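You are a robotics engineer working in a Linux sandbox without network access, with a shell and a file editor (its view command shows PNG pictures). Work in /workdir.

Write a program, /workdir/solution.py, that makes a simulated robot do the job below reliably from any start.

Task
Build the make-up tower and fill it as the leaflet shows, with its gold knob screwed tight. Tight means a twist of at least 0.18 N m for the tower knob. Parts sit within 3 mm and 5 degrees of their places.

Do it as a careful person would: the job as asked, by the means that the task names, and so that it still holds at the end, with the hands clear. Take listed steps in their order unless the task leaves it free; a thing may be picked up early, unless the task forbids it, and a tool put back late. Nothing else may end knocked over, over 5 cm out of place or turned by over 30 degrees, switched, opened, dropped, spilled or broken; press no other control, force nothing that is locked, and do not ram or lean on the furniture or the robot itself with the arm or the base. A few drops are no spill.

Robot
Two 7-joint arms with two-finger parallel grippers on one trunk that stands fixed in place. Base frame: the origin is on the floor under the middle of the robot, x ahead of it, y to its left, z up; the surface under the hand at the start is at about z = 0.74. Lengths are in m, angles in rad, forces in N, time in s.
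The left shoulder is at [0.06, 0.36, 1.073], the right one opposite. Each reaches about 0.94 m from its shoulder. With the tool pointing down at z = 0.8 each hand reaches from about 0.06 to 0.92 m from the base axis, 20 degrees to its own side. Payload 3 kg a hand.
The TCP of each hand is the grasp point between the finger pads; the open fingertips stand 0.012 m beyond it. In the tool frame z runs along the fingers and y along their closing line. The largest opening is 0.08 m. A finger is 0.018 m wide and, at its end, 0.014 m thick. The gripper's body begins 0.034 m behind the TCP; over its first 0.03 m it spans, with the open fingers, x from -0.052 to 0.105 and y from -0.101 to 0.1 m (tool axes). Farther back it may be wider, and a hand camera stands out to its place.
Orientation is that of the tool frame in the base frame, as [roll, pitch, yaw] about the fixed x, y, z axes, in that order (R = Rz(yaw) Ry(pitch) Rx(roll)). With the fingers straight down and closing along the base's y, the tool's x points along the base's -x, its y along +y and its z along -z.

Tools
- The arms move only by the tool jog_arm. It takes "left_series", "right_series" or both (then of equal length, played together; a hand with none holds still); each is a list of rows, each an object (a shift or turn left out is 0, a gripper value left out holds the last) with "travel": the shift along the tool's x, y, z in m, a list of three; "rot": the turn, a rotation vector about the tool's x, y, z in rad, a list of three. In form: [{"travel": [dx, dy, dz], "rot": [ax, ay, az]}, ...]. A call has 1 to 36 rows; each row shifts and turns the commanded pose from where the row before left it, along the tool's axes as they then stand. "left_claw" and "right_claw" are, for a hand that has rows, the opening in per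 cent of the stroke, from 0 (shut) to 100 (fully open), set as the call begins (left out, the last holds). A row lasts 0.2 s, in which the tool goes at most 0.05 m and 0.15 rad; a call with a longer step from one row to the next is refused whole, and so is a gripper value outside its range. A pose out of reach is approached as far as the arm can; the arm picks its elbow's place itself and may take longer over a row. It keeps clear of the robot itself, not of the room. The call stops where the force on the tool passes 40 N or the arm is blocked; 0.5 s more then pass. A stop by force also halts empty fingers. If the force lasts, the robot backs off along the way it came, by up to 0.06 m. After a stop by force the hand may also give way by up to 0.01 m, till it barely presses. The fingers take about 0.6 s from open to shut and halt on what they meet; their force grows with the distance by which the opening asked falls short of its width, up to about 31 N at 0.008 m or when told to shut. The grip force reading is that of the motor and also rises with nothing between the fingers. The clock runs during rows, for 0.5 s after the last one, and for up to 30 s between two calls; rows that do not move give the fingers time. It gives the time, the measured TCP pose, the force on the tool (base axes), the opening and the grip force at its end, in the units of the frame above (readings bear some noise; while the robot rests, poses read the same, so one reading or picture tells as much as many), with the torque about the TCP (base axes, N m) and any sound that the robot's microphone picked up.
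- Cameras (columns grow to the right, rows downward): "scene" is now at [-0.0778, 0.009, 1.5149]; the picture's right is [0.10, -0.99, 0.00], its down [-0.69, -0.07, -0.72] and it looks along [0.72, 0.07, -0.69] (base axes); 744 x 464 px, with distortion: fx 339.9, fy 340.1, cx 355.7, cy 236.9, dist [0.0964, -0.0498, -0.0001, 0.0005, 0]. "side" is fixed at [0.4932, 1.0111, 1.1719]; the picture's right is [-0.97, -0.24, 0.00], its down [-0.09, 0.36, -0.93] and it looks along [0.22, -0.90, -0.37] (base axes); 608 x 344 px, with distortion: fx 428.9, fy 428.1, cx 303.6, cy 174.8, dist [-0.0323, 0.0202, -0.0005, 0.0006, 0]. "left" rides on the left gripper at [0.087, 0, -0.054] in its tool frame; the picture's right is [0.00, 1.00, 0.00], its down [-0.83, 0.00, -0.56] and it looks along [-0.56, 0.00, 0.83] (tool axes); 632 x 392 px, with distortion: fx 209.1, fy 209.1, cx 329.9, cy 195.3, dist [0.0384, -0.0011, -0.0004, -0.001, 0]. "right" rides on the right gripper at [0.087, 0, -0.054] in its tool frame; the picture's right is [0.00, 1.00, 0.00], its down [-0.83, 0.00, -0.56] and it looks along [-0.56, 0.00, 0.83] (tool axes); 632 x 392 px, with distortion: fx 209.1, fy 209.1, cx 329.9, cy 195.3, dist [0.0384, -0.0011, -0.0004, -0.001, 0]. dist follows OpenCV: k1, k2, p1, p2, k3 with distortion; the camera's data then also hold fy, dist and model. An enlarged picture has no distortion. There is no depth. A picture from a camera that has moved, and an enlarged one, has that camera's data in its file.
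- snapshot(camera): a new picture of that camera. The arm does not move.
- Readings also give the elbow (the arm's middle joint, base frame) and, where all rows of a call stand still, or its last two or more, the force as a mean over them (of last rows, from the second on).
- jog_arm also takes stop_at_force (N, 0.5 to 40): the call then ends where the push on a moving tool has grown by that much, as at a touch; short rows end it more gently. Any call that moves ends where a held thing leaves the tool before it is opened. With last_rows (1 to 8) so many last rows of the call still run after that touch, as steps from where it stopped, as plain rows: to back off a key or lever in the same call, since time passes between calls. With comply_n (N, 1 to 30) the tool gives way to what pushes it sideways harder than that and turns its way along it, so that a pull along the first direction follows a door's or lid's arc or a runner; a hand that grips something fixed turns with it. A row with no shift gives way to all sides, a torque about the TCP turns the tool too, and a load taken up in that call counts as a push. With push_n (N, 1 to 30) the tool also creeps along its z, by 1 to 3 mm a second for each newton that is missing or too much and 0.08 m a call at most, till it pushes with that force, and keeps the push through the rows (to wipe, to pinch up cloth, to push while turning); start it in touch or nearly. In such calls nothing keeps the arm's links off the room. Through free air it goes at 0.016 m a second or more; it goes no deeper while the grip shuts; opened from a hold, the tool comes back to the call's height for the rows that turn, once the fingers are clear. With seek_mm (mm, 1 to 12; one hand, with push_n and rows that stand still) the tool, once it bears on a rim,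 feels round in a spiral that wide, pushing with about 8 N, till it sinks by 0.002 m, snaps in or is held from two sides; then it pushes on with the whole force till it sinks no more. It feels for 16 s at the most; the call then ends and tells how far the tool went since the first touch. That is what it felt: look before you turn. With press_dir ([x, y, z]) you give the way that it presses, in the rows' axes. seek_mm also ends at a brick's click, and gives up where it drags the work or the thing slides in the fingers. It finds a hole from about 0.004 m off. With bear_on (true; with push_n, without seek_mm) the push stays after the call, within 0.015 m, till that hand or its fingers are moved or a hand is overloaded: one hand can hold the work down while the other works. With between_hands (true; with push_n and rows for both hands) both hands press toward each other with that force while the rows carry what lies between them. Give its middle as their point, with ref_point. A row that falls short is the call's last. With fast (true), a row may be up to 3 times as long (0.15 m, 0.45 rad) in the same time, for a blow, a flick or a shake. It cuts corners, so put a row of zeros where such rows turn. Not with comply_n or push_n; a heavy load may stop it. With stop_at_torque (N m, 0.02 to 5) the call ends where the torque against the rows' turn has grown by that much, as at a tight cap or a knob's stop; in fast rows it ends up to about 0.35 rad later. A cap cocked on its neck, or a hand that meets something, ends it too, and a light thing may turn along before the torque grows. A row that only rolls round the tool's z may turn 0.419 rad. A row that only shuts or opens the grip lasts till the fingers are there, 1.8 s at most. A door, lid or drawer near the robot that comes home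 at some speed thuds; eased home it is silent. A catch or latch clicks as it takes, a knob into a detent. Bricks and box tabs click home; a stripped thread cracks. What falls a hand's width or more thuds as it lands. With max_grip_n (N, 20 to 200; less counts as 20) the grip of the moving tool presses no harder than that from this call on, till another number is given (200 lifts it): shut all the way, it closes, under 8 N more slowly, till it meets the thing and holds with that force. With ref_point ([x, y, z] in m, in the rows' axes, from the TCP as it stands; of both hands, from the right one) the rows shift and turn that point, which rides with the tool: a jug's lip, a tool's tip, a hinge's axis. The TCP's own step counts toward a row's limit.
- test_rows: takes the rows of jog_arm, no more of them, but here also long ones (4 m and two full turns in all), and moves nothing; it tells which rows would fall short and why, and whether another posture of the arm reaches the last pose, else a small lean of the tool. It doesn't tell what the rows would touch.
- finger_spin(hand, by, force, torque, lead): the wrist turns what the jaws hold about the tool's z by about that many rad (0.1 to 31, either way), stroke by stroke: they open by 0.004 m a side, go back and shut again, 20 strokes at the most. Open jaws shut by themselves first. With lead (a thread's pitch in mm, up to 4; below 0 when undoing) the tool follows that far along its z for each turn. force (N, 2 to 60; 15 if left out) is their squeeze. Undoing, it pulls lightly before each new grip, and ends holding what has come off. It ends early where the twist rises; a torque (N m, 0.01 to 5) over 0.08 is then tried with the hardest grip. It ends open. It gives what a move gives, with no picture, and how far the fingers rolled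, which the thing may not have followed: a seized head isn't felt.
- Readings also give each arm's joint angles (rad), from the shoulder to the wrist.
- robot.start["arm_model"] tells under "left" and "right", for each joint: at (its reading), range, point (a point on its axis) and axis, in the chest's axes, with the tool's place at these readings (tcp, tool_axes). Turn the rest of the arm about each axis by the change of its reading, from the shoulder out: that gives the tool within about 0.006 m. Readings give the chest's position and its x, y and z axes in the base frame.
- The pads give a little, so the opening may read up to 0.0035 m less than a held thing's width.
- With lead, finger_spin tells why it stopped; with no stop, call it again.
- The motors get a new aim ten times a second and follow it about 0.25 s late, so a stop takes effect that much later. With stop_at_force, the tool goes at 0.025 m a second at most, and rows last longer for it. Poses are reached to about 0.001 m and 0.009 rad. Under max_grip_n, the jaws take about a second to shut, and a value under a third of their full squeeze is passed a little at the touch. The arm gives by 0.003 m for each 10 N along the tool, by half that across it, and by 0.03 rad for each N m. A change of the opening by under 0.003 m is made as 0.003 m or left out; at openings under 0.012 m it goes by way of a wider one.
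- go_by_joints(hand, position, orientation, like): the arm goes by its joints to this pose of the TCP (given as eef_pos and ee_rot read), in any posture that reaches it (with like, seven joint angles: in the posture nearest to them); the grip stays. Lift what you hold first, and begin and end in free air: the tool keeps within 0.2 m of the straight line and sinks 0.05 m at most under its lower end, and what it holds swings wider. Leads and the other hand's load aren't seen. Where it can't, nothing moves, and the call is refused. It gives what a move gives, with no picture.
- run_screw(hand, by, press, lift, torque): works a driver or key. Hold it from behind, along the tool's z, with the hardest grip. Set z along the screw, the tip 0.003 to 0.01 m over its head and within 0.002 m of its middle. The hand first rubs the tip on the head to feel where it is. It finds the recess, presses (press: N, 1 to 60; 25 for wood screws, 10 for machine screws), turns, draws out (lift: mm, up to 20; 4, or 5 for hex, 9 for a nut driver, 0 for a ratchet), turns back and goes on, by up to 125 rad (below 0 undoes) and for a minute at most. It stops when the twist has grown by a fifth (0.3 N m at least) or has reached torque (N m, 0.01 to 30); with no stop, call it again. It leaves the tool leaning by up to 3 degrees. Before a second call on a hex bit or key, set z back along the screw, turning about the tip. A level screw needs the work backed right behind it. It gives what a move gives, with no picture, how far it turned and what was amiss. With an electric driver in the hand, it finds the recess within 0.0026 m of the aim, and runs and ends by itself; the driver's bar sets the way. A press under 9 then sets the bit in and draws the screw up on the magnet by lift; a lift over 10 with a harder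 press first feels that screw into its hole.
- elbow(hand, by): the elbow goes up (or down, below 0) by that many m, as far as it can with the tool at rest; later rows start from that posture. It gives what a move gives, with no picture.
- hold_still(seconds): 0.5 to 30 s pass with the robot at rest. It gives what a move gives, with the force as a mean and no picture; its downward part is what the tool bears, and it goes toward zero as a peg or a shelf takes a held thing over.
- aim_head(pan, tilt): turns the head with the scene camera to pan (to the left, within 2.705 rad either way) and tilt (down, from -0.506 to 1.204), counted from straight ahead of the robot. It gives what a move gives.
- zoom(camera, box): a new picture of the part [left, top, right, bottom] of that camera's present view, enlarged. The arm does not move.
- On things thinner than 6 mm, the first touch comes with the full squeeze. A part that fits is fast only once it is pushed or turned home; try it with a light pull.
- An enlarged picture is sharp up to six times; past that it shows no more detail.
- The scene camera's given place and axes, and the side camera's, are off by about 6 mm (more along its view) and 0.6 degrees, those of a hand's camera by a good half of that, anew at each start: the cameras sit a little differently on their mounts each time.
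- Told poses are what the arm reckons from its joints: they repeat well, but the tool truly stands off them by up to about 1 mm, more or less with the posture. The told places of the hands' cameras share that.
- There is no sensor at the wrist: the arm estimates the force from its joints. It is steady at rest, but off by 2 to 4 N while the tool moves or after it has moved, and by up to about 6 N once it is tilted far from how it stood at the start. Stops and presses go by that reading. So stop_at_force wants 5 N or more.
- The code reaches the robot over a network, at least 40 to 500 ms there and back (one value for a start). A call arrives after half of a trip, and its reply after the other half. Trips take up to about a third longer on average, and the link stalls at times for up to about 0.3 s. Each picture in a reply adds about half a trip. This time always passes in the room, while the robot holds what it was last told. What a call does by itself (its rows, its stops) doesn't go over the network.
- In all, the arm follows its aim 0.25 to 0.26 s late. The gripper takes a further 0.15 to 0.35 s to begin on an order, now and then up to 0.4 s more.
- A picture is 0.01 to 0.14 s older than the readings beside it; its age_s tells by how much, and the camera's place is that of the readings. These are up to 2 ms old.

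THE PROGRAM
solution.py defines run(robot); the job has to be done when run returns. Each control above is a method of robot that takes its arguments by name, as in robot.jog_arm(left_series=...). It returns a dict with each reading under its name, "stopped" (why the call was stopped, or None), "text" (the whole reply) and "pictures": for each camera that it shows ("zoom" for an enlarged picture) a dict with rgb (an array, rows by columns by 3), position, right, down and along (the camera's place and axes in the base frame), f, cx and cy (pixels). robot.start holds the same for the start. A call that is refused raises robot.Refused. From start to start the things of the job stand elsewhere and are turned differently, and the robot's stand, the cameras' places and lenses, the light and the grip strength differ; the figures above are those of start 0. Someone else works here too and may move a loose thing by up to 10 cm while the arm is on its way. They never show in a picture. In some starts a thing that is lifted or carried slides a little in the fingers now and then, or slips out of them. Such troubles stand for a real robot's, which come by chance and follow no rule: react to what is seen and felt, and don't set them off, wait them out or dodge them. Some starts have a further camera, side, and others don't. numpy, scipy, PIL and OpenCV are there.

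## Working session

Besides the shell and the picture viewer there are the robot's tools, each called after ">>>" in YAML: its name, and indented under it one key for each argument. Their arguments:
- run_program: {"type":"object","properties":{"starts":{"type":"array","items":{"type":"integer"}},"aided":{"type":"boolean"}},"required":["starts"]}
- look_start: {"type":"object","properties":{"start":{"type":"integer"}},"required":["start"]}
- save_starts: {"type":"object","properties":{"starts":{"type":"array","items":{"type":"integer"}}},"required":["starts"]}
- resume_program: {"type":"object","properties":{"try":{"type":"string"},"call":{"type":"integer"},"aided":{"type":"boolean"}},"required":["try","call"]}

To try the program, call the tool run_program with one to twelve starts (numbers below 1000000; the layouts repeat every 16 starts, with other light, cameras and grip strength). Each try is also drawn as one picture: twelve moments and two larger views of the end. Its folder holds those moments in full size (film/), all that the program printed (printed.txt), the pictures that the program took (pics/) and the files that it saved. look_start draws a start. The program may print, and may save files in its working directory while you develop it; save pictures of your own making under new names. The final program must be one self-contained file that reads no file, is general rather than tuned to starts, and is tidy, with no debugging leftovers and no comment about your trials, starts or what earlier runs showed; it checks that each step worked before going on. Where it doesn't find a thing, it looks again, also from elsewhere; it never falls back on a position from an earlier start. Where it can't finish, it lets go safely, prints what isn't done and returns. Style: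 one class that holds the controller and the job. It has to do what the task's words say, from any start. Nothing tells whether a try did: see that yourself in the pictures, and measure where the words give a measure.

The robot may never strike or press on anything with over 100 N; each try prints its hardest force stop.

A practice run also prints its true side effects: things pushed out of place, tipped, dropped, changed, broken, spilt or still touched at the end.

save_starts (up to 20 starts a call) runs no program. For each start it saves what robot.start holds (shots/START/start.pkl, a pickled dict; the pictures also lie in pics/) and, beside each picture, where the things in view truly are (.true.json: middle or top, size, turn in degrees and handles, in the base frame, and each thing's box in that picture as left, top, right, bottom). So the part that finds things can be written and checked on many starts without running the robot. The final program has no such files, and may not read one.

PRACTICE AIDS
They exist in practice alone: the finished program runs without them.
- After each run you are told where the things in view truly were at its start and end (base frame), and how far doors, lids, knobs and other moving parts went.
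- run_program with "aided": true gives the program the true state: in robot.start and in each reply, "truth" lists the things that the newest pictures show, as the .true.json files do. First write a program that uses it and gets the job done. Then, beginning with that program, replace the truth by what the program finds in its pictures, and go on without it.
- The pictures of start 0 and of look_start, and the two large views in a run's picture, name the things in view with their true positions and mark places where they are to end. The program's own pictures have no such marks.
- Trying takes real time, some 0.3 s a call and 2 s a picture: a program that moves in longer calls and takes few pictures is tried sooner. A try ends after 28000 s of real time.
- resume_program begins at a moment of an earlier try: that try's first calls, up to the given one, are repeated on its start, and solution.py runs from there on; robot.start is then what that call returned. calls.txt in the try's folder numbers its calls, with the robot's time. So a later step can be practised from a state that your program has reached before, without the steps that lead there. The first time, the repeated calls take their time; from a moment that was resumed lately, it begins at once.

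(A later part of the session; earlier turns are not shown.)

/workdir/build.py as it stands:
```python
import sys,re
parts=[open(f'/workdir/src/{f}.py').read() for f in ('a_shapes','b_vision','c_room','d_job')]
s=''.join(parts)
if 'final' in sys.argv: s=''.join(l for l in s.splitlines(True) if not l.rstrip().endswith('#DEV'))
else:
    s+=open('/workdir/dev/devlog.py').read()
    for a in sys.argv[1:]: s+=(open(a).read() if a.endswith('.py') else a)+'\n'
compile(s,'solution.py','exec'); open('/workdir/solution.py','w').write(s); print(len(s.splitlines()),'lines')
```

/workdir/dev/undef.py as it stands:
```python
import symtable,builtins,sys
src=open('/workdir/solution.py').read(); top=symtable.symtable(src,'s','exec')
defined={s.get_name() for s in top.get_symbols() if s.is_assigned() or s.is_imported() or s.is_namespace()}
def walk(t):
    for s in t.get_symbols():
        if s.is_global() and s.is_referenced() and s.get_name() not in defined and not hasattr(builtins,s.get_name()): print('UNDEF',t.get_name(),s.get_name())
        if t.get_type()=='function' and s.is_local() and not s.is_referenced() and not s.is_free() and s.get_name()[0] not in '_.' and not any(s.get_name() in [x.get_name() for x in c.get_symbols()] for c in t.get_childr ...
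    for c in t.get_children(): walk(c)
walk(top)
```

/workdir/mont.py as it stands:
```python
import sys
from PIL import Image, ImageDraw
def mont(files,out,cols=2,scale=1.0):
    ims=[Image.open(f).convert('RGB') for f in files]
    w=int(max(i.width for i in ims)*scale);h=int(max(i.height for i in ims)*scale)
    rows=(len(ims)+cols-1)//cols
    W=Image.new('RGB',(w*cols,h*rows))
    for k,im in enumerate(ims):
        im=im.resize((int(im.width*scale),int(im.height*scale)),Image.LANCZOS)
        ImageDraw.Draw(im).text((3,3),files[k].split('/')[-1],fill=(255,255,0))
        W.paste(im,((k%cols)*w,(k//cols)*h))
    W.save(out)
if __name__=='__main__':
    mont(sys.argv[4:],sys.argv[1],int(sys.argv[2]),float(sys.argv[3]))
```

```bash
cd /workdir && python build.py final && python dev/undef.py | grep UNDEF; awk 'length>125' solution.py; wc -l solution.py; cp -r src bak/src_051; ls; ls tries 2>/dev/null | tail -5
```

```text
2295 lines
2295 solution.py
bak
build.py
dev
mont.py
pics
runs
shots
solution.py
src
start0
```

>>> run_program:
  starts: [118,119,120,121,122,123,124,125,126,127]

```text
start 118: the program ran to its end; ended at 1859 s after 919 calls; force stops 0; side effects: none; picture: runs/051_start118/film.png
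truly, at the start (base frame, m): tower base middle [0.786, 0.076, 0.757], turned -100.0 degrees; cream pot middle [0.598, 0.266, 0.76], turned 73.0 degrees; divider middle [0.62, 0.559, 0.771], turned 32.0 degrees; cream pot middle [0.586, 0.018, 0.76], turned 100.0 degrees; divider middle [0.639, 0.529, 0.771], turned 32.0 degrees; cream pot middle [0.8, 0.494, 0.76], turned -145.0 degrees; divider middle [0.657, 0.499, 0.771], turned 32.0 degrees; cream pot middle [0.708, 0.29, 0.76], turned -63.0 degrees; divider middle [0.676, 0.47, 0.771], turned 32.0 degrees; tower column middle [0.926, -0.266, 0.784], turned 31.0 degrees; large tier middle [0.844, 0.312, 0.791], turned -88.0 degrees; small tier middle [0.894, -0.138, 0.755], turned -7.0 degrees; serum bottle middle [0.777, -0.201, 0.767], turned -20.0 degrees; black lipstick middle [0.591, 0.08, 0.774], turned 53.0 degrees; serum bottle middle [0.721, -0.11, 0.767], turned 31.0 degrees; black lipstick middle [0.867, -0.299, 0.774], turned 97.0 degrees
truly, at the end (base frame, m): tower base middle [0.662, 0.023, 0.757], turned -90.0 degrees; cream pot middle [0.616, -0.023, 0.772], turned -23.0 degrees; divider middle [0.662, -0.043, 0.775], turned -90.0 degrees; cream pot middle [0.615, 0.07, 0.772], turned 101.0 degrees; divider middle [0.663, 0.089, 0.775], turned -90.0 degrees; cream pot middle [0.709, -0.024, 0.772], turned -160.0 degrees; divider middle [0.728, 0.023, 0.775], turned 0.0 degrees; cream pot middle [0.709, 0.07, 0.772], turned 146.0 degrees; divider middle [0.597, 0.023, 0.775], turned 0.0 degrees; tower column middle [0.663, 0.023, 0.796], turned 0.0 degrees; large tier middle [0.663, 0.023, 0.873], turned 180.0 degrees; small tier middle [0.663, 0.023, 0.899], turned 90.0 degrees; serum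 bottle middle [0.709, -0.024, 0.854], turned 75.0 degrees; black lipstick middle [0.663, -0.012, 0.923], turned 37.0 degrees; serum bottle middle [0.71, 0.069, 0.854], turned 0.0 degrees; black lipstick middle [0.628, 0.023, 0.923], turned 81.0 degrees
Setback: the left hand was stopped on its way down: stopped in row 11 (left hand): the force on the tool changed by as much as was asked; the commanded pose now lies on the row's line, as far along as the tool got.
Setback: the pot has slipped out of the fingers.
Setback: the pot does not sit in its place.
Setback: the large tier has slipped out of the fingers.
Setback: the bottle has slipped out of the fingers.
The tower is built and filled, and its knob is tight.

start 119: the program ran to its end; ended at 1221 s after 649 calls; force stops 0; side effects: none; picture: runs/051_start119/film.png
truly, at the start (base frame, m): tower base middle [0.769, 0.129, 0.757], turned -87.0 degrees; cream pot middle [0.618, 0.394, 0.76], turned -115.0 degrees; divider middle [0.642, 0.568, 0.771], turned 14.0 degrees; cream pot middle [0.575, 0.309, 0.76], turned -71.0 degrees; divider middle [0.651, 0.534, 0.771], turned 14.0 degrees; cream pot middle [0.801, 0.33, 0.76], turned -89.0 degrees; divider middle [0.659, 0.5, 0.771], turned 14.0 degrees; cream pot middle [0.706, 0.305, 0.76], turned -47.0 degrees; divider middle [0.667, 0.466, 0.771], turned 14.0 degrees; tower column middle [0.595, 0.109, 0.784], turned -68.0 degrees; large tier middle [0.944, 0.491, 0.791], turned 110.0 degrees; small tier middle [0.876, -0.107, 0.755], turned -64.0 degrees; serum bottle middle [0.853, -0.341, 0.767], turned 139.0 degrees; black lipstick middle [0.645, -0.051, 0.774], turned -3.0 degrees; serum bottle middle [0.696, -0.315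, 0.767], turned 159.0 degrees; black lipstick middle [0.712, -0.194, 0.774], turned 125.0 degrees
truly, at the end (base frame, m): tower base middle [0.662, 0.092, 0.757], turned -90.0 degrees; cream pot middle [0.709, 0.046, 0.772], turned -100.0 degrees; divider middle [0.662, 0.027, 0.775], turned -90.0 degrees; cream pot middle [0.709, 0.139, 0.772], turned -161.0 degrees; divider middle [0.662, 0.159, 0.775], turned -90.0 degrees; cream pot middle [0.615, 0.139, 0.772], turned -89.0 degrees; divider middle [0.728, 0.092, 0.775], turned 0.0 degrees; cream pot middle [0.615, 0.045, 0.772], turned -137.0 degrees; divider middle [0.596, 0.092, 0.775], turned 0.0 degrees; tower column middle [0.663, 0.093, 0.796], turned -91.0 degrees; large tier middle [0.663, 0.093, 0.873], turned 0.0 degrees; small tier middle [0.663, 0.093, 0.899], turned -90.0 degrees; serum bottle middle [0.709, 0.139, 0.854], turned 108.0 degrees; black lipstick middle [0.663, 0.127, 0.923], turned -3.0 degrees; serum bottle middle [0.709, 0.046, 0.854], turned 114.0 degrees; black lipstick middle [0.663, 0.058, 0.923], turned 155.0 degrees
The tower is built and filled, and its knob is tight.

start 120: the program ran to its end; ended at 1934 s after 971 calls; force stops 0; side effects: none; picture: runs/051_start120/film.png
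truly, at the start (base frame, m): tower base middle [0.82, -0.022, 0.757], turned -94.0 degrees; cream pot middle [0.696, 0.205, 0.76], turned -13.0 degrees; divider middle [0.671, 0.401, 0.771], turned 1.0 degrees; cream pot middle [0.65, 0.075, 0.76], turned 74.0 degrees; divider middle [0.672, 0.366, 0.771], turned 1.0 degrees; cream pot middle [0.804, 0.39, 0.76], turned 43.0 degrees; divider middle [0.672, 0.331, 0.771], turned 1.0 degrees; cream pot middle [0.628, -0.06, 0.76], turned -58.0 degrees; divider middle [0.673, 0.296, 0.771], turned 1.0 degrees; tower column middle [0.648, -0.354, 0.784], turned -28.0 degrees; large tier middle [0.84, 0.245, 0.791], turned -90.0 degrees; small tier middle [0.944, -0.297, 0.755], turned -86.0 degrees; serum bottle middle [0.624, -0.27, 0.767], turned -66.0 degrees; black lipstick middle [0.711, -0.253, 0.774], turned -134.0 degrees; serum bottle middle [0.666, -0.17, 0.767], turned -135.0 degrees; black lipstick middle [0.872, -0.466, 0.774], turned -132.0 degrees
truly, at the end (base frame, m): tower base middle [0.668, 0.012, 0.757], turned 0.0 degrees; cream pot middle [0.621, 0.059, 0.772], turned 2.0 degrees; divider middle [0.668, -0.054, 0.775], turned -90.0 degrees; cream pot middle [0.621, -0.035, 0.772], turned 40.0 degrees; divider middle [0.603, 0.012, 0.775], turned 0.0 degrees; cream pot middle [0.715, 0.06, 0.772], turned -47.0 degrees; divider middle [0.734, 0.012, 0.775], turned 0.0 degrees; cream pot middle [0.715, -0.034, 0.772], turned -11.0 degrees; divider middle [0.668, 0.078, 0.775], turned -90.0 degrees; tower column middle [0.668, 0.012, 0.796], turned 1.0 degrees; large tier middle [0.669, 0.012, 0.873], turned -180.0 degrees; small tier middle [0.668, 0.012, 0.899], turned 0.0 degrees; serum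 bottle middle [0.623, -0.034, 0.854], turned -81.0 degrees; black lipstick middle [0.633, 0.012, 0.923], turned -19.0 degrees; serum bottle middle [0.715, -0.034, 0.854], turned 144.0 degrees; black lipstick middle [0.702, 0.012, 0.923], turned -132.0 degrees
Setback: the pot has slipped out of the fingers.
Setback: the bottle has slipped out of the fingers.
Setback: the lipstick has slipped out of the fingers.
The tower is built and filled, and its knob is tight.

start 121: the program ran to its end; ended at 1472 s after 628 calls; force stops 0; side effects: none; picture: runs/051_start121/film.png
truly, at the start (base frame, m): tower base middle [0.803, 0.048, 0.757], turned -81.0 degrees; cream pot middle [0.824, 0.466, 0.76], turned -9.0 degrees; divider middle [0.668, 0.475, 0.771], turned -5.0 degrees; cream pot middle [0.571, 0.347, 0.76], turned -4.0 degrees; divider middle [0.665, 0.44, 0.771], turned -5.0 degrees; cream pot middle [0.707, 0.291, 0.76], turned -102.0 degrees; divider middle [0.662, 0.405, 0.771], turned -5.0 degrees; cream pot middle [0.621, 0.169, 0.76], turned -53.0 degrees; divider middle [0.659, 0.37, 0.771], turned -5.0 degrees; tower column middle [0.643, -0.141, 0.784], turned 57.0 degrees; large tier middle [0.84, 0.295, 0.791], turned -90.0 degrees; small tier middle [0.813, -0.231, 0.755], turned 118.0 degrees; serum bottle middle [0.7, -0.264, 0.767], turned 54.0 degrees; black lipstick middle [0.695, -0.337, 0.774], turned 178.0 degrees; serum bottle middle [0.627, -0.315, 0.767], turned 80.0 degrees; black lipstick middle [0.74, -0.34, 0.774], turned 75.0 degrees
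truly, at the end (base frame, m): tower base middle [0.673, 0.008, 0.757], turned 180.0 degrees; cream pot middle [0.719, -0.039, 0.772], turned -24.0 degrees; divider middle [0.673, -0.059, 0.775], turned -90.0 degrees; cream pot middle [0.719, 0.055, 0.772], turned -124.0 degrees; divider middle [0.673, 0.073, 0.775], turned -90.0 degrees; cream pot middle [0.627, -0.039, 0.772], turned 152.0 degrees; divider middle [0.607, 0.008, 0.775], turned 0.0 degrees; cream pot middle [0.626, 0.054, 0.772], turned -37.0 degrees; divider middle [0.738, 0.008, 0.775], turned 0.0 degrees; tower column middle [0.673, 0.008, 0.796], turned 0.0 degrees; large tier middle [0.673, 0.008, 0.873], turned 180.0 degrees; small tier middle [0.673, 0.008, 0.899], turned 90.0 degrees; serum bottle middle [0.626, -0.039, 0.854], turned 176.0 degrees; black lipstick middle [0.707, 0.008, 0.923], turned 132.0 degrees; serum bottle middle [0.626, 0.055, 0.854], turned -146.0 degrees; black lipstick middle [0.673, -0.027, 0.923], turned 135.0 degrees
The tower is built and filled, and its knob is tight.

start 122: the program ran to its end; ended at 1294 s after 663 calls; force stops 0; side effects: none; picture: runs/051_start122/film.png
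truly, at the start (base frame, m): tower base middle [0.794, -0.092, 0.757], turned 85.0 degrees; cream pot middle [0.627, 0.148, 0.76], turned -85.0 degrees; divider middle [0.677, 0.371, 0.771], turned 1.0 degrees; cream pot middle [0.813, 0.437, 0.76], turned 73.0 degrees; divider middle [0.678, 0.336, 0.771], turned 1.0 degrees; cream pot middle [0.697, 0.12, 0.76], turned 42.0 degrees; divider middle [0.678, 0.301, 0.771], turned 1.0 degrees; cream pot middle [0.613, 0.062, 0.76], turned -70.0 degrees; divider middle [0.679, 0.266, 0.771], turned 1.0 degrees; tower column middle [0.635, -0.173, 0.784], turned 24.0 degrees; large tier middle [0.841, 0.214, 0.791], turned -86.0 degrees; small tier middle [0.92, -0.381, 0.755], turned -92.0 degrees; serum bottle middle [0.823, -0.391, 0.767], turned -82.0 degrees; black lipstick middle [0.751, -0.573, 0.774], turned 144.0 degrees; serum bottle middle [0.643, -0.073, 0.767], turned 85.0 degrees; black lipstick middle [0.599, -0.253, 0.774], turned 93.0 degrees
truly, at the end (base frame, m): tower base middle [0.687, -0.033, 0.757], turned 90.0 degrees; cream pot middle [0.64, -0.08, 0.772], turned -130.0 degrees; divider middle [0.687, -0.098, 0.775], turned -90.0 degrees; cream pot middle [0.734, -0.079, 0.772], turned 57.0 degrees; divider middle [0.752, -0.033, 0.775], turned 0.0 degrees; cream pot middle [0.734, 0.013, 0.772], turned -33.0 degrees; divider middle [0.687, 0.033, 0.775], turned -90.0 degrees; cream pot middle [0.64, 0.013, 0.772], turned -40.0 degrees; divider middle [0.622, -0.034, 0.775], turned 0.0 degrees; tower column middle [0.687, -0.033, 0.796], turned -2.0 degrees; large tier middle [0.687, -0.033, 0.873], turned -179.0 degrees; small tier middle [0.687, -0.033, 0.899], turned -89.0 degrees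; serum bottle middle [0.639, 0.013, 0.854], turned -35.0 degrees; black lipstick middle [0.686, 0.001, 0.923], turned -155.0 degrees; serum bottle middle [0.641, -0.081, 0.854], turned 71.0 degrees; black lipstick middle [0.652, -0.033, 0.923], turned 34.0 degrees
The tower is built and filled, and its knob is tight.

start 123: the program ran to its end; ended at 1631 s after 716 calls; force stops 0; side effects: none; picture: runs/051_start123/film.png
truly, at the start (base frame, m): tower base middle [0.802, -0.001, 0.757], turned 110.0 degrees; cream pot middle [0.612, 0.263, 0.76], turned -179.0 degrees; divider middle [0.702, 0.348, 0.771], turned -1.0 degrees; cream pot middle [0.61, -0.15, 0.76], turned 92.0 degrees; divider middle [0.701, 0.313, 0.771], turned -1.0 degrees; cream pot middle [0.779, 0.47, 0.76], turned 86.0 degrees; divider middle [0.7, 0.278, 0.771], turned -1.0 degrees; cream pot middle [0.617, 0.179, 0.76], turned 91.0 degrees; divider middle [0.699, 0.243, 0.771], turned -1.0 degrees; tower column middle [0.897, -0.207, 0.784], turned 50.0 degrees; large tier middle [0.858, 0.252, 0.791], turned -88.0 degrees; small tier middle [0.851, -0.309, 0.755], turned 7.0 degrees; serum bottle middle [0.621, -0.068, 0.767], turned -105.0 degrees; black lipstick middle [0.863, -0.404, 0.774], turned -29.0 degrees; serum bottle middle [0.734, -0.347, 0.767], turned -47.0 degrees; black lipstick middle [0.727, -0.185, 0.774], turned 138.0 degrees
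truly, at the end (base frame, m): tower base middle [0.658, 0.028, 0.757], turned 180.0 degrees; cream pot middle [0.611, -0.019, 0.772], turned 59.0 degrees; divider middle [0.658, -0.039, 0.775], turned -90.0 degrees; cream pot middle [0.705, 0.074, 0.772], turned 32.0 degrees; divider middle [0.592, 0.028, 0.775], turned 0.0 degrees; cream pot middle [0.611, 0.075, 0.772], turned 72.0 degrees; divider middle [0.724, 0.027, 0.775], turned 0.0 degrees; cream pot middle [0.704, -0.019, 0.772], turned 121.0 degrees; divider middle [0.659, 0.093, 0.775], turned -90.0 degrees; tower column middle [0.658, 0.028, 0.796], turned 180.0 degrees; large tier middle [0.659, 0.028, 0.873], turned 180.0 degrees; small tier middle [0.659, 0.028, 0.899], turned 0.0 degrees; serum bottle middle [0.706, -0.019, 0.854], turned -180.0 degrees; black lipstick middle [0.624, 0.028, 0.923], turned -31.0 degrees; serum bottle middle [0.612, 0.075, 0.854], turned 87.0 degrees; black lipstick middle [0.659, -0.006, 0.923], turned 169.0 degrees
Setback: a small tier has been moved.
The tower is built and filled, and its knob is tight.

start 124: the program ran to its end; ended at 1365 s after 718 calls; force stops 0; side effects: none; picture: runs/051_start124/film.png
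truly, at the start (base frame, m): tower base middle [0.811, 0.016, 0.757], turned -89.0 degrees; cream pot middle [0.648, 0.519, 0.76], turned 27.0 degrees; divider middle [0.74, 0.539, 0.771], turned -1.0 degrees; cream pot middle [0.598, 0.215, 0.76], turned -67.0 degrees; divider middle [0.739, 0.504, 0.771], turned -1.0 degrees; cream pot middle [0.605, 0.432, 0.76], turned 51.0 degrees; divider middle [0.738, 0.469, 0.771], turned -1.0 degrees; cream pot middle [0.631, 0.128, 0.76], turned -76.0 degrees; divider middle [0.737, 0.434, 0.771], turned -1.0 degrees; tower column middle [0.745, -0.152, 0.784], turned 148.0 degrees; large tier middle [0.84, 0.306, 0.791], turned 89.0 degrees; small tier middle [0.903, -0.234, 0.755], turned -88.0 degrees; serum bottle middle [0.674, -0.226, 0.767], turned -90.0 degrees; black lipstick middle [0.733, -0.341, 0.774], turned -99.0 degrees; serum bottle middle [0.868, -0.401, 0.767], turned -98.0 degrees; black lipstick middle [0.821, -0.22, 0.774], turned -6.0 degrees
truly, at the end (base frame, m): tower base middle [0.672, 0.007, 0.757], turned -180.0 degrees; cream pot middle [0.625, 0.053, 0.772], turned 11.0 degrees; divider middle [0.672, -0.058, 0.775], turned -90.0 degrees; cream pot middle [0.625, -0.039, 0.772], turned -143.0 degrees; divider middle [0.672, 0.073, 0.775], turned -90.0 degrees; cream pot middle [0.719, -0.04, 0.772], turned 36.0 degrees; divider middle [0.605, 0.006, 0.775], turned 0.0 degrees; cream pot middle [0.719, 0.053, 0.772], turned -136.0 degrees; divider middle [0.737, 0.007, 0.775], turned 0.0 degrees; tower column middle [0.672, 0.007, 0.796], turned 89.0 degrees; large tier middle [0.672, 0.007, 0.873], turned 90.0 degrees; small tier middle [0.672, 0.007, 0.899], turned 1.0 degrees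; serum bottle middle [0.625, 0.054, 0.854], turned -60.0 degrees; black lipstick middle [0.671, 0.042, 0.923], turned -55.0 degrees; serum bottle middle [0.718, 0.054, 0.854], turned -8.0 degrees; black lipstick middle [0.637, 0.007, 0.923], turned -65.0 degrees
The tower is built and filled, and its knob is tight.

start 125: the program ran to its end; ended at 1341 s after 703 calls; force stops 0; side effects: none; picture: runs/051_start125/film.png
truly, at the start (base frame, m): tower base middle [0.813, 0.067, 0.757], turned -83.0 degrees; cream pot middle [0.655, 0.657, 0.76], turned 85.0 degrees; divider middle [0.713, 0.554, 0.771], turned 29.0 degrees; cream pot middle [0.668, 0.292, 0.76], turned -108.0 degrees; divider middle [0.73, 0.524, 0.771], turned 29.0 degrees; cream pot middle [0.597, -0.038, 0.76], turned -169.0 degrees; divider middle [0.747, 0.493, 0.771], turned 29.0 degrees; cream pot middle [0.597, 0.376, 0.76], turned -152.0 degrees; divider middle [0.764, 0.463, 0.771], turned 29.0 degrees; tower column middle [0.682, -0.286, 0.784], turned -139.0 degrees; large tier middle [0.817, 0.307, 0.791], turned -94.0 degrees; small tier middle [0.813, -0.198, 0.755], turned -85.0 degrees; serum bottle middle [0.72, -0.125, 0.767], turned 10.0 degrees; black lipstick middle [0.597, -0.181, 0.774], turned 35.0 degrees; serum bottle middle [0.745, -0.373, 0.767], turned 82.0 degrees; black lipstick middle [0.642, -0.137, 0.774], turned 176.0 degrees
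truly, at the end (base frame, m): tower base middle [0.663, 0.023, 0.757], turned -180.0 degrees; cream pot middle [0.709, 0.069, 0.772], turned -6.0 degrees; divider middle [0.663, -0.044, 0.775], turned -90.0 degrees; cream pot middle [0.709, -0.024, 0.772], turned -107.0 degrees; divider middle [0.728, 0.023, 0.775], turned 0.0 degrees; cream pot middle [0.615, -0.024, 0.772], turned 162.0 degrees; divider middle [0.596, 0.022, 0.775], turned 0.0 degrees; cream pot middle [0.617, 0.07, 0.772], turned -151.0 degrees; divider middle [0.663, 0.089, 0.775], turned -90.0 degrees; tower column middle [0.663, 0.022, 0.796], turned -90.0 degrees; large tier middle [0.663, 0.023, 0.873], turned -180.0 degrees; small tier middle [0.663, 0.022, 0.899], turned -90.0 degrees; serum bottle middle [0.616, -0.025, 0.854], turned 88.0 degrees; black lipstick middle [0.662, 0.056, 0.923], turned 65.0 degrees; serum bottle middle [0.71, -0.023, 0.854], turned 35.0 degrees; black lipstick middle [0.697, 0.022, 0.923], turned 101.0 degrees
Setback: the pot is not where it was.
The tower is built and filled, and its knob is tight.

start 126: the program ran to its end; ended at 1155 s after 649 calls; force stops 0; side effects: none; picture: runs/051_start126/film.png
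truly, at the start (base frame, m): tower base middle [0.75, 0.006, 0.757], turned -95.0 degrees; cream pot middle [0.593, 0.238, 0.76], turned 57.0 degrees; divider middle [0.634, 0.423, 0.771], turned 22.0 degrees; cream pot middle [0.597, 0.169, 0.76], turned -87.0 degrees; divider middle [0.647, 0.391, 0.771], turned 22.0 degrees; cream pot middle [0.553, -0.034, 0.76], turned 128.0 degrees; divider middle [0.661, 0.359, 0.771], turned 22.0 degrees; cream pot middle [0.69, 0.177, 0.76], turned -47.0 degrees; divider middle [0.674, 0.326, 0.771], turned 22.0 degrees; tower column middle [0.626, -0.272, 0.784], turned 160.0 degrees; large tier middle [0.906, 0.272, 0.791], turned -148.0 degrees; small tier middle [0.88, -0.278, 0.755], turned -73.0 degrees; serum bottle middle [0.763, -0.408, 0.767], turned 139.0 degrees; black lipstick middle [0.783, -0.297, 0.774], turned -139.0 degrees; serum bottle middle [0.735, -0.245, 0.767], turned -149.0 degrees; black lipstick middle [0.588, 0.048, 0.774], turned -115.0 degrees
truly, at the end (base frame, m): tower base middle [0.723, -0.002, 0.757], turned -90.0 degrees; cream pot middle [0.77, 0.045, 0.772], turned -18.0 degrees; divider middle [0.723, -0.068, 0.775], turned -90.0 degrees; cream pot middle [0.769, -0.048, 0.772], turned -11.0 degrees; divider middle [0.788, -0.002, 0.775], turned 0.0 degrees; cream pot middle [0.676, -0.047, 0.772], turned 100.0 degrees; divider middle [0.723, 0.064, 0.775], turned -90.0 degrees; cream pot middle [0.677, 0.046, 0.772], turned -33.0 degrees; divider middle [0.657, -0.001, 0.775], turned 0.0 degrees; tower column middle [0.722, -0.002, 0.796], turned -90.0 degrees; large tier middle [0.722, -0.002, 0.873], turned 90.0 degrees; small tier middle [0.722, -0.002, 0.899], turned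 -90.0 degrees; serum bottle middle [0.676, -0.049, 0.854], turned 140.0 degrees; black lipstick middle [0.687, -0.003, 0.923], turned 175.0 degrees; serum bottle middle [0.769, -0.049, 0.854], turned 151.0 degrees; black lipstick middle [0.756, -0.002, 0.923], turned -85.0 degrees
The tower is built and filled, and its knob is tight.

start 127: the program ran to its end; ended at 1772 s after 916 calls; force stops 0; side effects: none; picture: runs/051_start127/film.png
truly, at the start (base frame, m): tower base middle [0.804, 0.08, 0.757], turned -80.0 degrees; cream pot middle [0.886, 0.466, 0.76], turned -72.0 degrees; divider middle [0.621, 0.498, 0.771], turned 27.0 degrees; cream pot middle [0.631, 0.159, 0.76], turned 47.0 degrees; divider middle [0.637, 0.467, 0.771], turned 27.0 degrees; cream pot middle [0.71, 0.327, 0.76], turned -93.0 degrees; divider middle [0.653, 0.436, 0.771], turned 27.0 degrees; cream pot middle [0.596, 0.306, 0.76], turned 76.0 degrees; divider middle [0.669, 0.404, 0.771], turned 27.0 degrees; tower column middle [0.615, -0.059, 0.784], turned 24.0 degrees; large tier middle [0.845, 0.317, 0.791], turned 177.0 degrees; small tier middle [0.906, -0.253, 0.755], turned -20.0 degrees; serum bottle middle [0.79, -0.447, 0.767], turned 16.0 degrees; black lipstick middle [0.676, -0.13, 0.774], turned 171.0 degrees; serum bottle middle [0.738, -0.207, 0.767], turned -26.0 degrees; black lipstick middle [0.688, -0.281, 0.774], turned 151.0 degrees
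truly, at the end (base frame, m): tower base middle [0.683, 0.013, 0.757], turned -180.0 degrees; cream pot middle [0.73, -0.034, 0.772], turned -116.0 degrees; divider middle [0.683, -0.052, 0.775], turned -90.0 degrees; cream pot middle [0.636, 0.06, 0.772], turned 61.0 degrees; divider middle [0.618, 0.013, 0.775], turned 0.0 degrees; cream pot middle [0.638, -0.034, 0.772], turned 170.0 degrees; divider middle [0.749, 0.014, 0.775], turned 0.0 degrees; cream pot middle [0.73, 0.059, 0.772], turned 2.0 degrees; divider middle [0.683, 0.08, 0.775], turned -90.0 degrees; tower column middle [0.683, 0.013, 0.796], turned -90.0 degrees; large tier middle [0.683, 0.013, 0.873], turned 180.0 degrees; small tier middle [0.684, 0.014, 0.899], turned 90.0 degrees; serum bottle middle [0.73, -0.033, 0.854], turned -32.0 degrees; black lipstick middle [0.649, 0.014, 0.923], turned 110.0 degrees; serum bottle middle [0.637, -0.033, 0.854], turned -42.0 degrees; black lipstick middle [0.718, 0.014, 0.923], turned 101.0 degrees
Setback: the column has slipped out of the fingers.
Setback: the pot has slipped out of the fingers.
Setback: the lipstick has slipped out of the fingers.
The tower is built and filled, and its knob is tight.
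```

View /workdir/runs/051_start118/film.png

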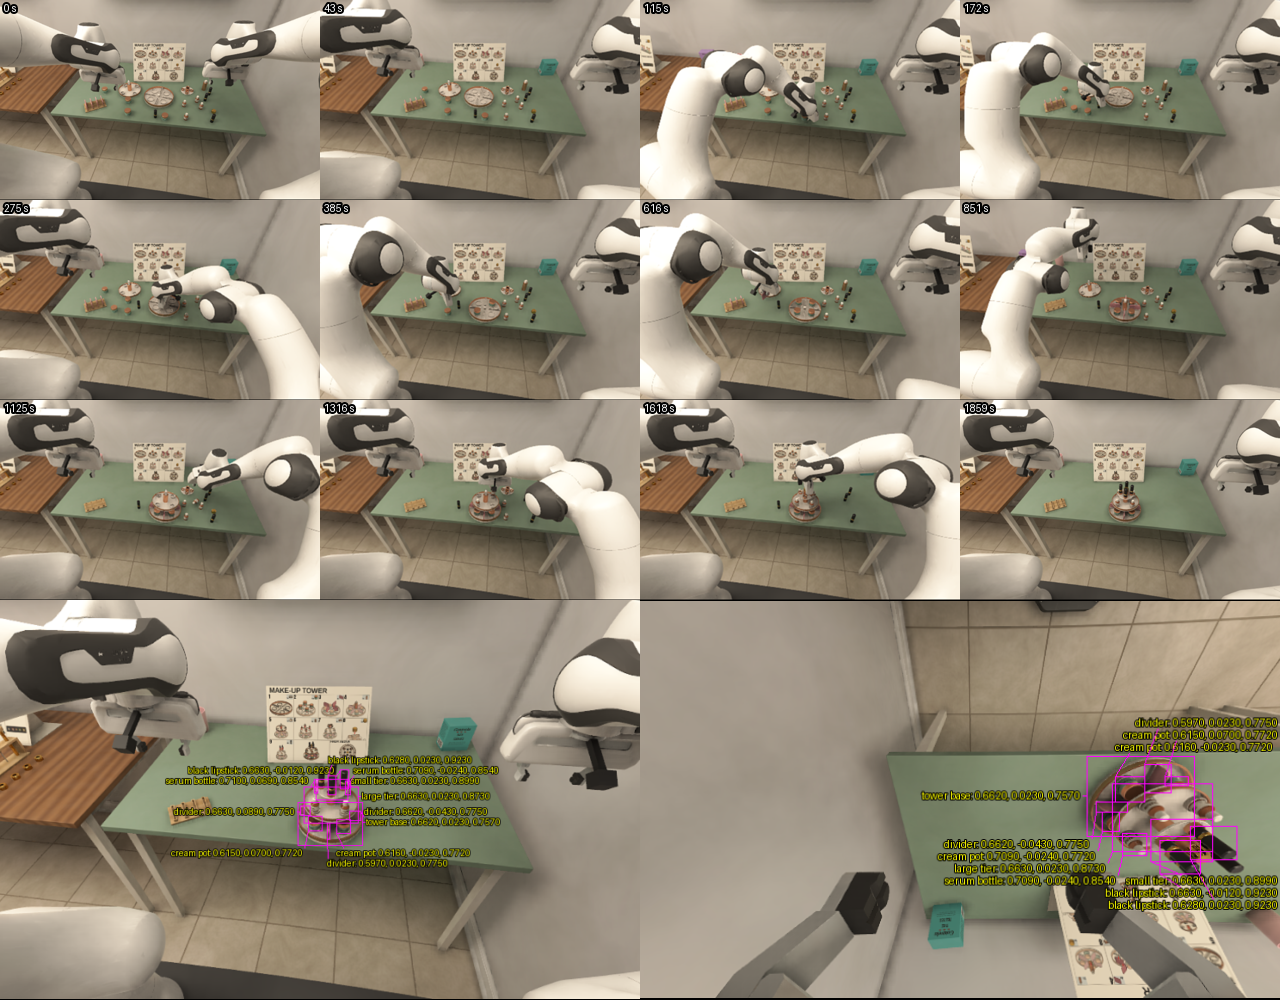

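```bash
cd /workdir && ls runs/051_start118 runs/051_start118/film; for s in 118 119 120 121 122 123 124 125 126 127; do echo == $s; grep -n -i "finger_spin" runs/051_start$s/calls.txt | cut -c1-260; done; grep -n "def .*knob\|def tighten\|def screw" solution.py
```

```text
runs/051_start118:
calls.txt
film
film.png
pics
printed.txt
solution.py

runs/051_start118/film:
00_0s.png
01_43s.png
02_115s.png
03_172s.png
04_275s.png
05_385s.png
06_616s.png
07_851s.png
08_1125s.png
09_1316s.png
10_1618s.png
11_1859s.png
== 118
767:767 1517.3 s finger_spin
768:768 1580.7 s finger_spin
769:769 1617.5 s finger_spin
== 119
492:492 860.4 s finger_spin
493:493 924.8 s finger_spin
494:494 974.0 s finger_spin
== 120
703:703 1330.0 s finger_spin
704:704 1394.6 s finger_spin
705:705 1432.5 s finger_spin
== 121
475:475 1054.8 s finger_spin
476:476 1119.8 s finger_spin
477:477 1157.8 s finger_spin
== 122
516:516 952.9 s finger_spin
517:517 1016.2 s finger_spin
518:518 1053.3 s finger_spin
== 123
565:565 1226.0 s finger_spin
566:566 1289.1 s finger_spin
567:567 1326.7 s finger_spin
== 124
562:562 999.3 s finger_spin
563:563 1063.8 s finger_spin
564:564 1102.1 s finger_spin
== 125
549:549 985.1 s finger_spin
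550:550 1048.5 s finger_spin
551:551 1095.0 s finger_spin
== 126
497:497 824.1 s finger_spin
498:498 887.9 s finger_spin
499:499 925.3 s finger_spin
== 127
664:664 1253.4 s finger_spin
665:665 1317.9 s finger_spin
666:666 1354.2 s finger_spin
2050:    def screw_tight(self, hand):
```

```bash
cd /workdir && sed -n 2010,2095p solution.py; cmp solution.py runs/051_start118/solution.py && echo same; ls runs/051_start118/pics | tail -8; cat runs/051_start118/printed.txt
```

```text
        self.travel(hand, hand.aim)
        if has_fallen(part) or hand.hold in FALLEN_HOLDS[part.kind]:
            self.examine_anew(part)
        else:
            part.pose = on_table(part.pose)
            self.refit(part, [self.look_at(hand, part)], STANDING)

    def put_in_tower(self, hand, goal, step):
        """Pushes the held part home, lets go of it and checks how it sits."""
        guide = self.part(step.parent)
        if step.kind != 'knob' or distance(hand.part.pose, goal) > step.proud:
            goal = self.push_home(hand, self.bring(hand, goal, step.hover, guide), step, guide)
        if step.kind == 'knob':
            self.screw_tight(hand)
        part = self.release(hand)
        self.travel(hand, hand.aim)
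        part.pose = goal
        self.refit(part, [self.look_at(hand, part), *self.side_views(hand, part, hand.aim)], SEATED, (2, 1.2, 0.7, 0.5))
        if not sits_at(part, goal):
            raise Setback(f'the {step.kind} does not sit in its place')
        if 'tier' not in step.kind:
            part.pose = goal
        self.join(part, guide)

    def push_home(self, hand, goal, step, guide):
        """Tries a few times to push the held part into its place. One that keeps stopping
        part of the way in is home as well, but has slid in the fingers."""
        for tries_left in (2, 1, 0):
            if self.press(hand, goal, step.beyond) < (step.proud if tries_left else max(step.proud, step.depth - 3)):
                return goal
            self.move(hand, [shifted(goal, UP * step.hover) @ inverse(hand.grip)], 10)
            goal = self.aim(hand, goal, step.hover, guide)
        raise Setback(f'the {step.kind} does not go into its place')

    def join(self, part, parent):
        """Counts a loose part as a part of the tower."""
        self.loose.remove(part)
        self.tower.append(part)
        part.parent, self.tried_takes, self.suspect, self.margins = parent, [], None, USUAL_MARGINS

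    def screw_tight(self, hand):
        """Screws the held knob down until it takes the torque."""
        for _ in range(5):
            self.note(self.robot.finger_spin(hand=hand.name, by=25, force=25, torque=KNOB_TORQUE, lead=KNOB_PITCH))
            hand.aim = hand.tool
            if self.reply['stopped']:
                break
        if 'torque' not in (self.reply['stopped'] or ''):
            self.release(hand)
            raise Setback('the knob does not come tight')

    def measure_tower(self, turns=np.linspace(-0.14, 0.14, 9)):
        """Fits the base and the tiers anew, from several sides and from each of these turns. Gives the views."""
        points = np.vstack([apply(part.pose, part.model.hull) for part in self.tower])
        views = self.circle_round(self.hand_near(points.mean(0)), points, tall=True)
        for part in self.tower:
            if part.kind in ('base', 'large tier', 'small tier'):
                self.refit(part, views, TWISTED, (2, 2, 1.2, 0.7, 0.5), turns)
        self.tower_has_moved = False
        return views

    def twists(self):
        """How far each tier is turned against the base."""
        return np.array([wrap(heading(part.pose) - heading(self.tower[0].pose), QUARTER)
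                         for part in self.tower if 'tier' in part.kind])

    def square_tiers(self):
        """Tightening the knob turns the tiers within the play of their pegs; this turns them back by the top post."""
        tier = self.part('small tier')
        for _ in range(3):
            self.measure_tower()
            if np.abs(self.twists()).max() < 0.035:
                break
            plan = self.plan(tier, [tier.pose])
            if plan.cost == np.inf:
                break
            hand = plan.hand
            self.make_way_for(hand)
            self.travel(hand, plan.take @ plan.grip, plan.hold.opening)
            self.lower(hand, plan.take @ plan.grip)
            self.set_opening(hand, 0, max_grip_n=plan.hold.squeeze)
            turn_back = plan.take @ pose_of(rotation=about_z(-self.twists().mean())) @ inverse(plan.take)
            self.jog(hand, between(hand, hand.aim, turn_back @ hand.aim, [0.25, 0.5, 0.75, 1]))
            self.set_opening(hand, plan.hold.opening)
            self.move_thing(self.part('large tier'), turn_back @ self.part('large tier').pose)
        self.tiers_are_square = True
same
961_zoom.json
961_zoom.png
964_zoom.json
964_zoom.png
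967_zoom.json
967_zoom.png
970_zoom.json
970_zoom.png
Setback: the left hand was stopped on its way down: stopped in row 11 (left hand): the force on the tool changed by as much as was asked; the commanded pose now lies on the row's line, as far along as the tool got.
Setback: the pot has slipped out of the fingers.
Setback: the pot does not sit in its place.
Setback: the large tier has slipped out of the fingers.
Setback: the bottle has slipped out of the fingers.
The tower is built and filled, and its knob is tight.
```

```bash
cd /workdir && cat > /tmp/chk.py <<'EOF'
import numpy as np
# base, column, large, small, dividers, pots, bottles, lipsticks (mm), from the run's report
T = {
118: dict(b=(662,23),c=[(663,23),(663,23),(663,23)],d=[(662,-43),(663,89),(728,23),(597,23)],p=[(616,-23),(615,70),(709,-24),(709,70)],s=[(709,-24),(710,69)],l=[(663,-12),(628,23)]),
119: dict(b=(662,92),c=[(663,93)]*3,d=[(662,27),(662,159),(728,92),(596,92)],p=[(709,46),(709,139),(615,139),(615,45)],s=[(709,139),(709,46)],l=[(663,127),(663,58)]),
120: dict(b=(668,12),c=[(668,12),(669,12),(668,12)],d=[(668,-54),(603,12),(734,12),(668,78)],p=[(621,59),(621,-35),(715,60),(715,-34)],s=[(623,-34),(715,-34)],l=[(633,12),(702,12)]),
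121: dict(b=(673,8),c=[(673,8)]*3,d=[(673,-59),(673,73),(607,8),(738,8)],p=[(719,-39),(719,55),(627,-39),(626,54)],s=[(626,-39),(626,55)],l=[(707,8),(673,-27)]),
122: dict(b=(687,-33),c=[(687,-33)]*3,d=[(687,-98),(752,-33),(687,33),(622,-34)],p=[(640,-80),(734,-79),(734,13),(640,13)],s=[(639,13),(641,-81)],l=[(686,1),(652,-33)]),
123: dict(b=(658,28),c=[(658,28),(659,28),(659,28)],d=[(658,-39),(592,28),(724,27),(659,93)],p=[(611,-19),(705,74),(611,75),(704,-19)],s=[(706,-19),(612,75)],l=[(624,28),(659,-6)]),
124: dict(b=(672,7),c=[(672,7)]*3,d=[(672,-58),(672,73),(605,6),(737,7)],p=[(625,53),(625,-39),(719,-40),(719,53)],s=[(625,54),(718,54)],l=[(671,42),(637,7)]),
125: dict(b=(663,23),c=[(663,22),(663,23),(663,22)],d=[(663,-44),(728,23),(596,22),(663,89)],p=[(709,69),(709,-24),(615,-24),(617,70)],s=[(616,-25),(710,-23)],l=[(662,56),(697,22)]),
126: dict(b=(723,-2),c=[(722,-2)]*3,d=[(723,-68),(788,-2),(723,64),(657,-1)],p=[(770,45),(769,-48),(676,-47),(677,46)],s=[(676,-49),(769,-49)],l=[(687,-3),(756,-2)]),
127: dict(b=(683,13),c=[(683,13),(683,13),(684,14)],d=[(683,-52),(618,13),(749,14),(683,80)],p=[(730,-34),(636,60),(638,-34),(730,59)],s=[(730,-33),(637,-33)],l=[(649,14),(718,14)]),
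}
def off(pts,b,r,a0):
    places=np.array([[r*np.cos(a),r*np.sin(a)] for a in a0+np.arange(4)*np.pi/2])
    return max(np.linalg.norm(places-(np.array(p)-b),axis=1).min() for p in pts)
for k,t in T.items():
    b=np.array(t['b'])
    print(k, *(f"{n} {v:.1f}" for n,v in [('stack',off(t['c'],b,0,0)),('div',off(t['d'],b,66,0)),('pot',off(t['p'],b,66,np.pi/4)),('bottle',off(t['s'],b,66,np.pi/4)),('lip',off(t['l'],b,34.5,0))]))
EOF
python /tmp/chk.py; python mont.py /tmp/ends.png 4 0.6 $(for s in 118 119 120 121 122 123 124 125 126 127; do ls runs/051_start$s/film/11_*; done)
```

```text
118 stack 1.0 div 1.0 pot 0.9 bottle 1.5 lip 1.1
119 stack 1.4 div 1.0 pot 0.7 bottle 0.7 lip 1.1
120 stack 1.0 div 1.0 pot 1.4 bottle 1.8 lip 0.5
121 stack 0.0 div 1.0 pot 0.7 bottle 0.5 lip 0.5
122 stack 0.0 div 1.4 pot 0.7 bottle 1.5 lip 1.1
123 stack 1.0 div 1.4 pot 0.7 bottle 1.4 lip 1.1
124 stack 0.0 div 1.4 pot 0.7 bottle 0.7 lip 1.1
125 stack 1.0 div 1.4 pot 1.4 bottle 1.4 lip 1.8
126 stack 1.0 div 1.0 pot 1.7 bottle 0.7 lip 1.8
127 stack 1.4 div 1.0 pot 1.7 bottle 0.9 lip 1.1
```

View /tmp/ends.png

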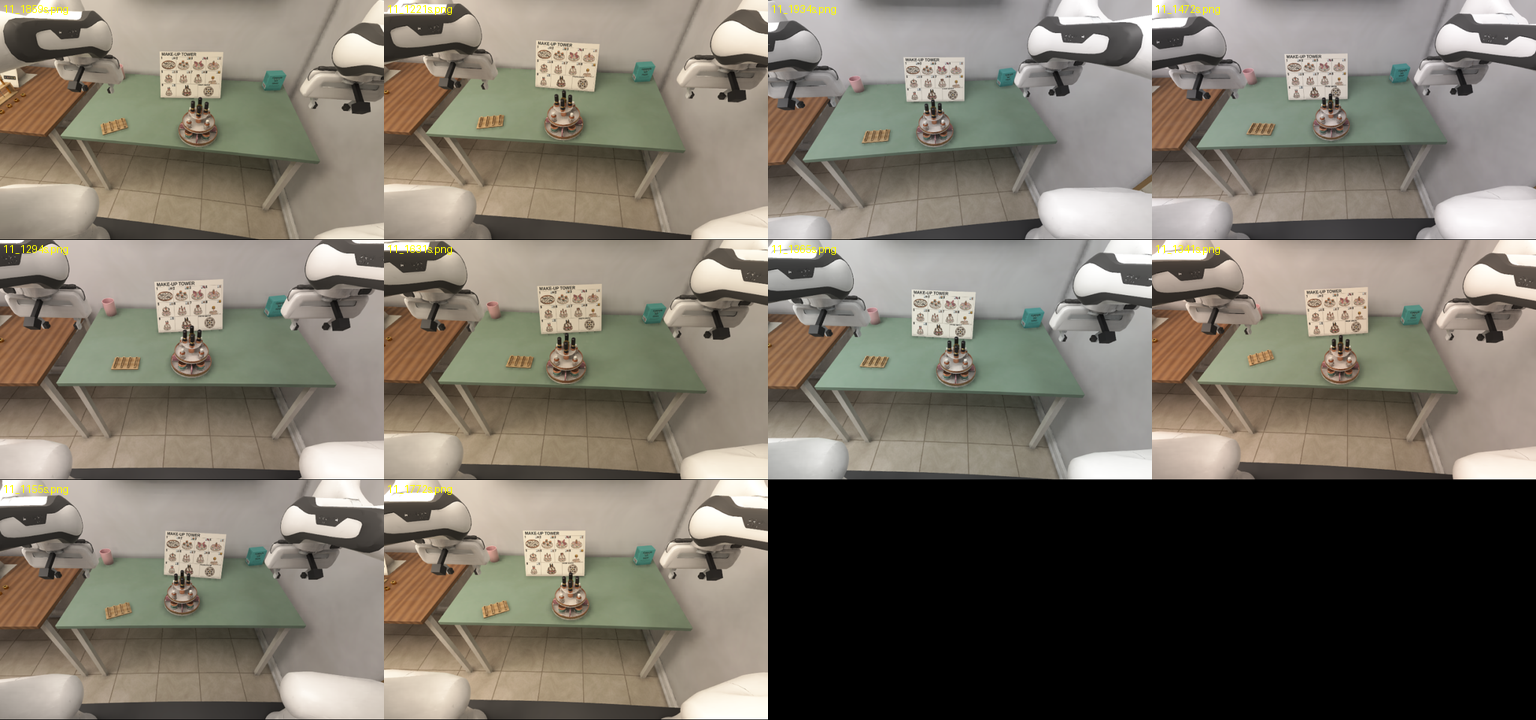

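```bash
cd /workdir && grep -n "^KNOB_TORQUE\|^KNOB_PITCH" solution.py; grep -n "open(\|pickle\|truth\|#DEV\|TODO" solution.py | head; grep -n "^class \|^def run\|^import\|^from" solution.py; python mont.py /tmp/last.png 5 0.5 $(for s in 118 119 120 121 122 123 124 125 126 127; do ls runs/051_start$s/pics/*zoom.png | tail -1; done)
```

```text
1374:KNOB_PITCH = 1.25
1375:KNOB_TORQUE = 0.3
7:from itertools import islice, product
8:from types import SimpleNamespace
10:import cv2
11:import numpy as np
12:from scipy.spatial import ConvexHull, cKDTree
13:from scipy.spatial.transform import Rotation
21:class Record(SimpleNamespace):
1385:class Setback(Exception):
1389:class TowerBuilder:
2294:def run(robot):
```

View /tmp/last.png

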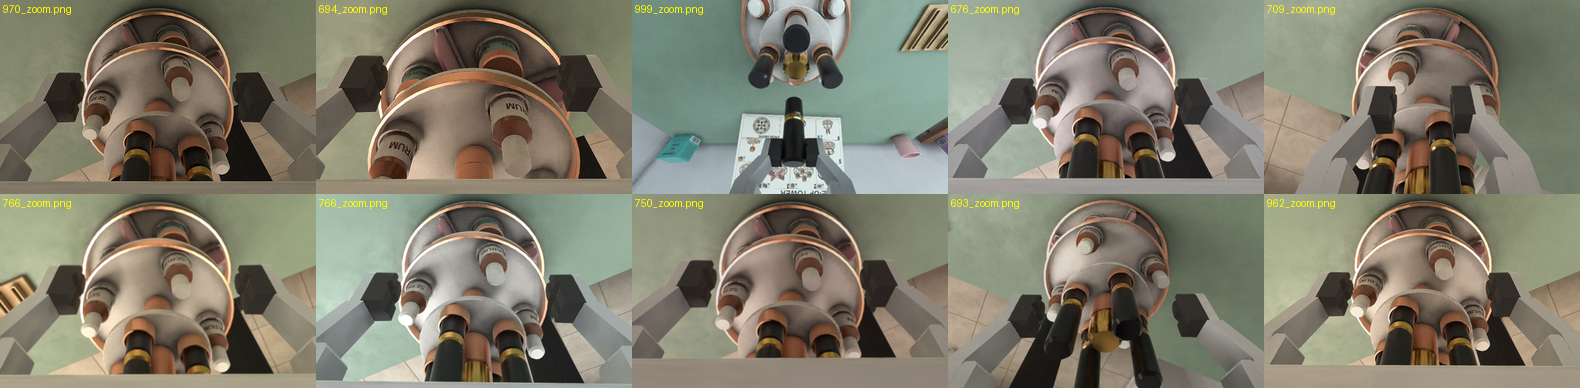

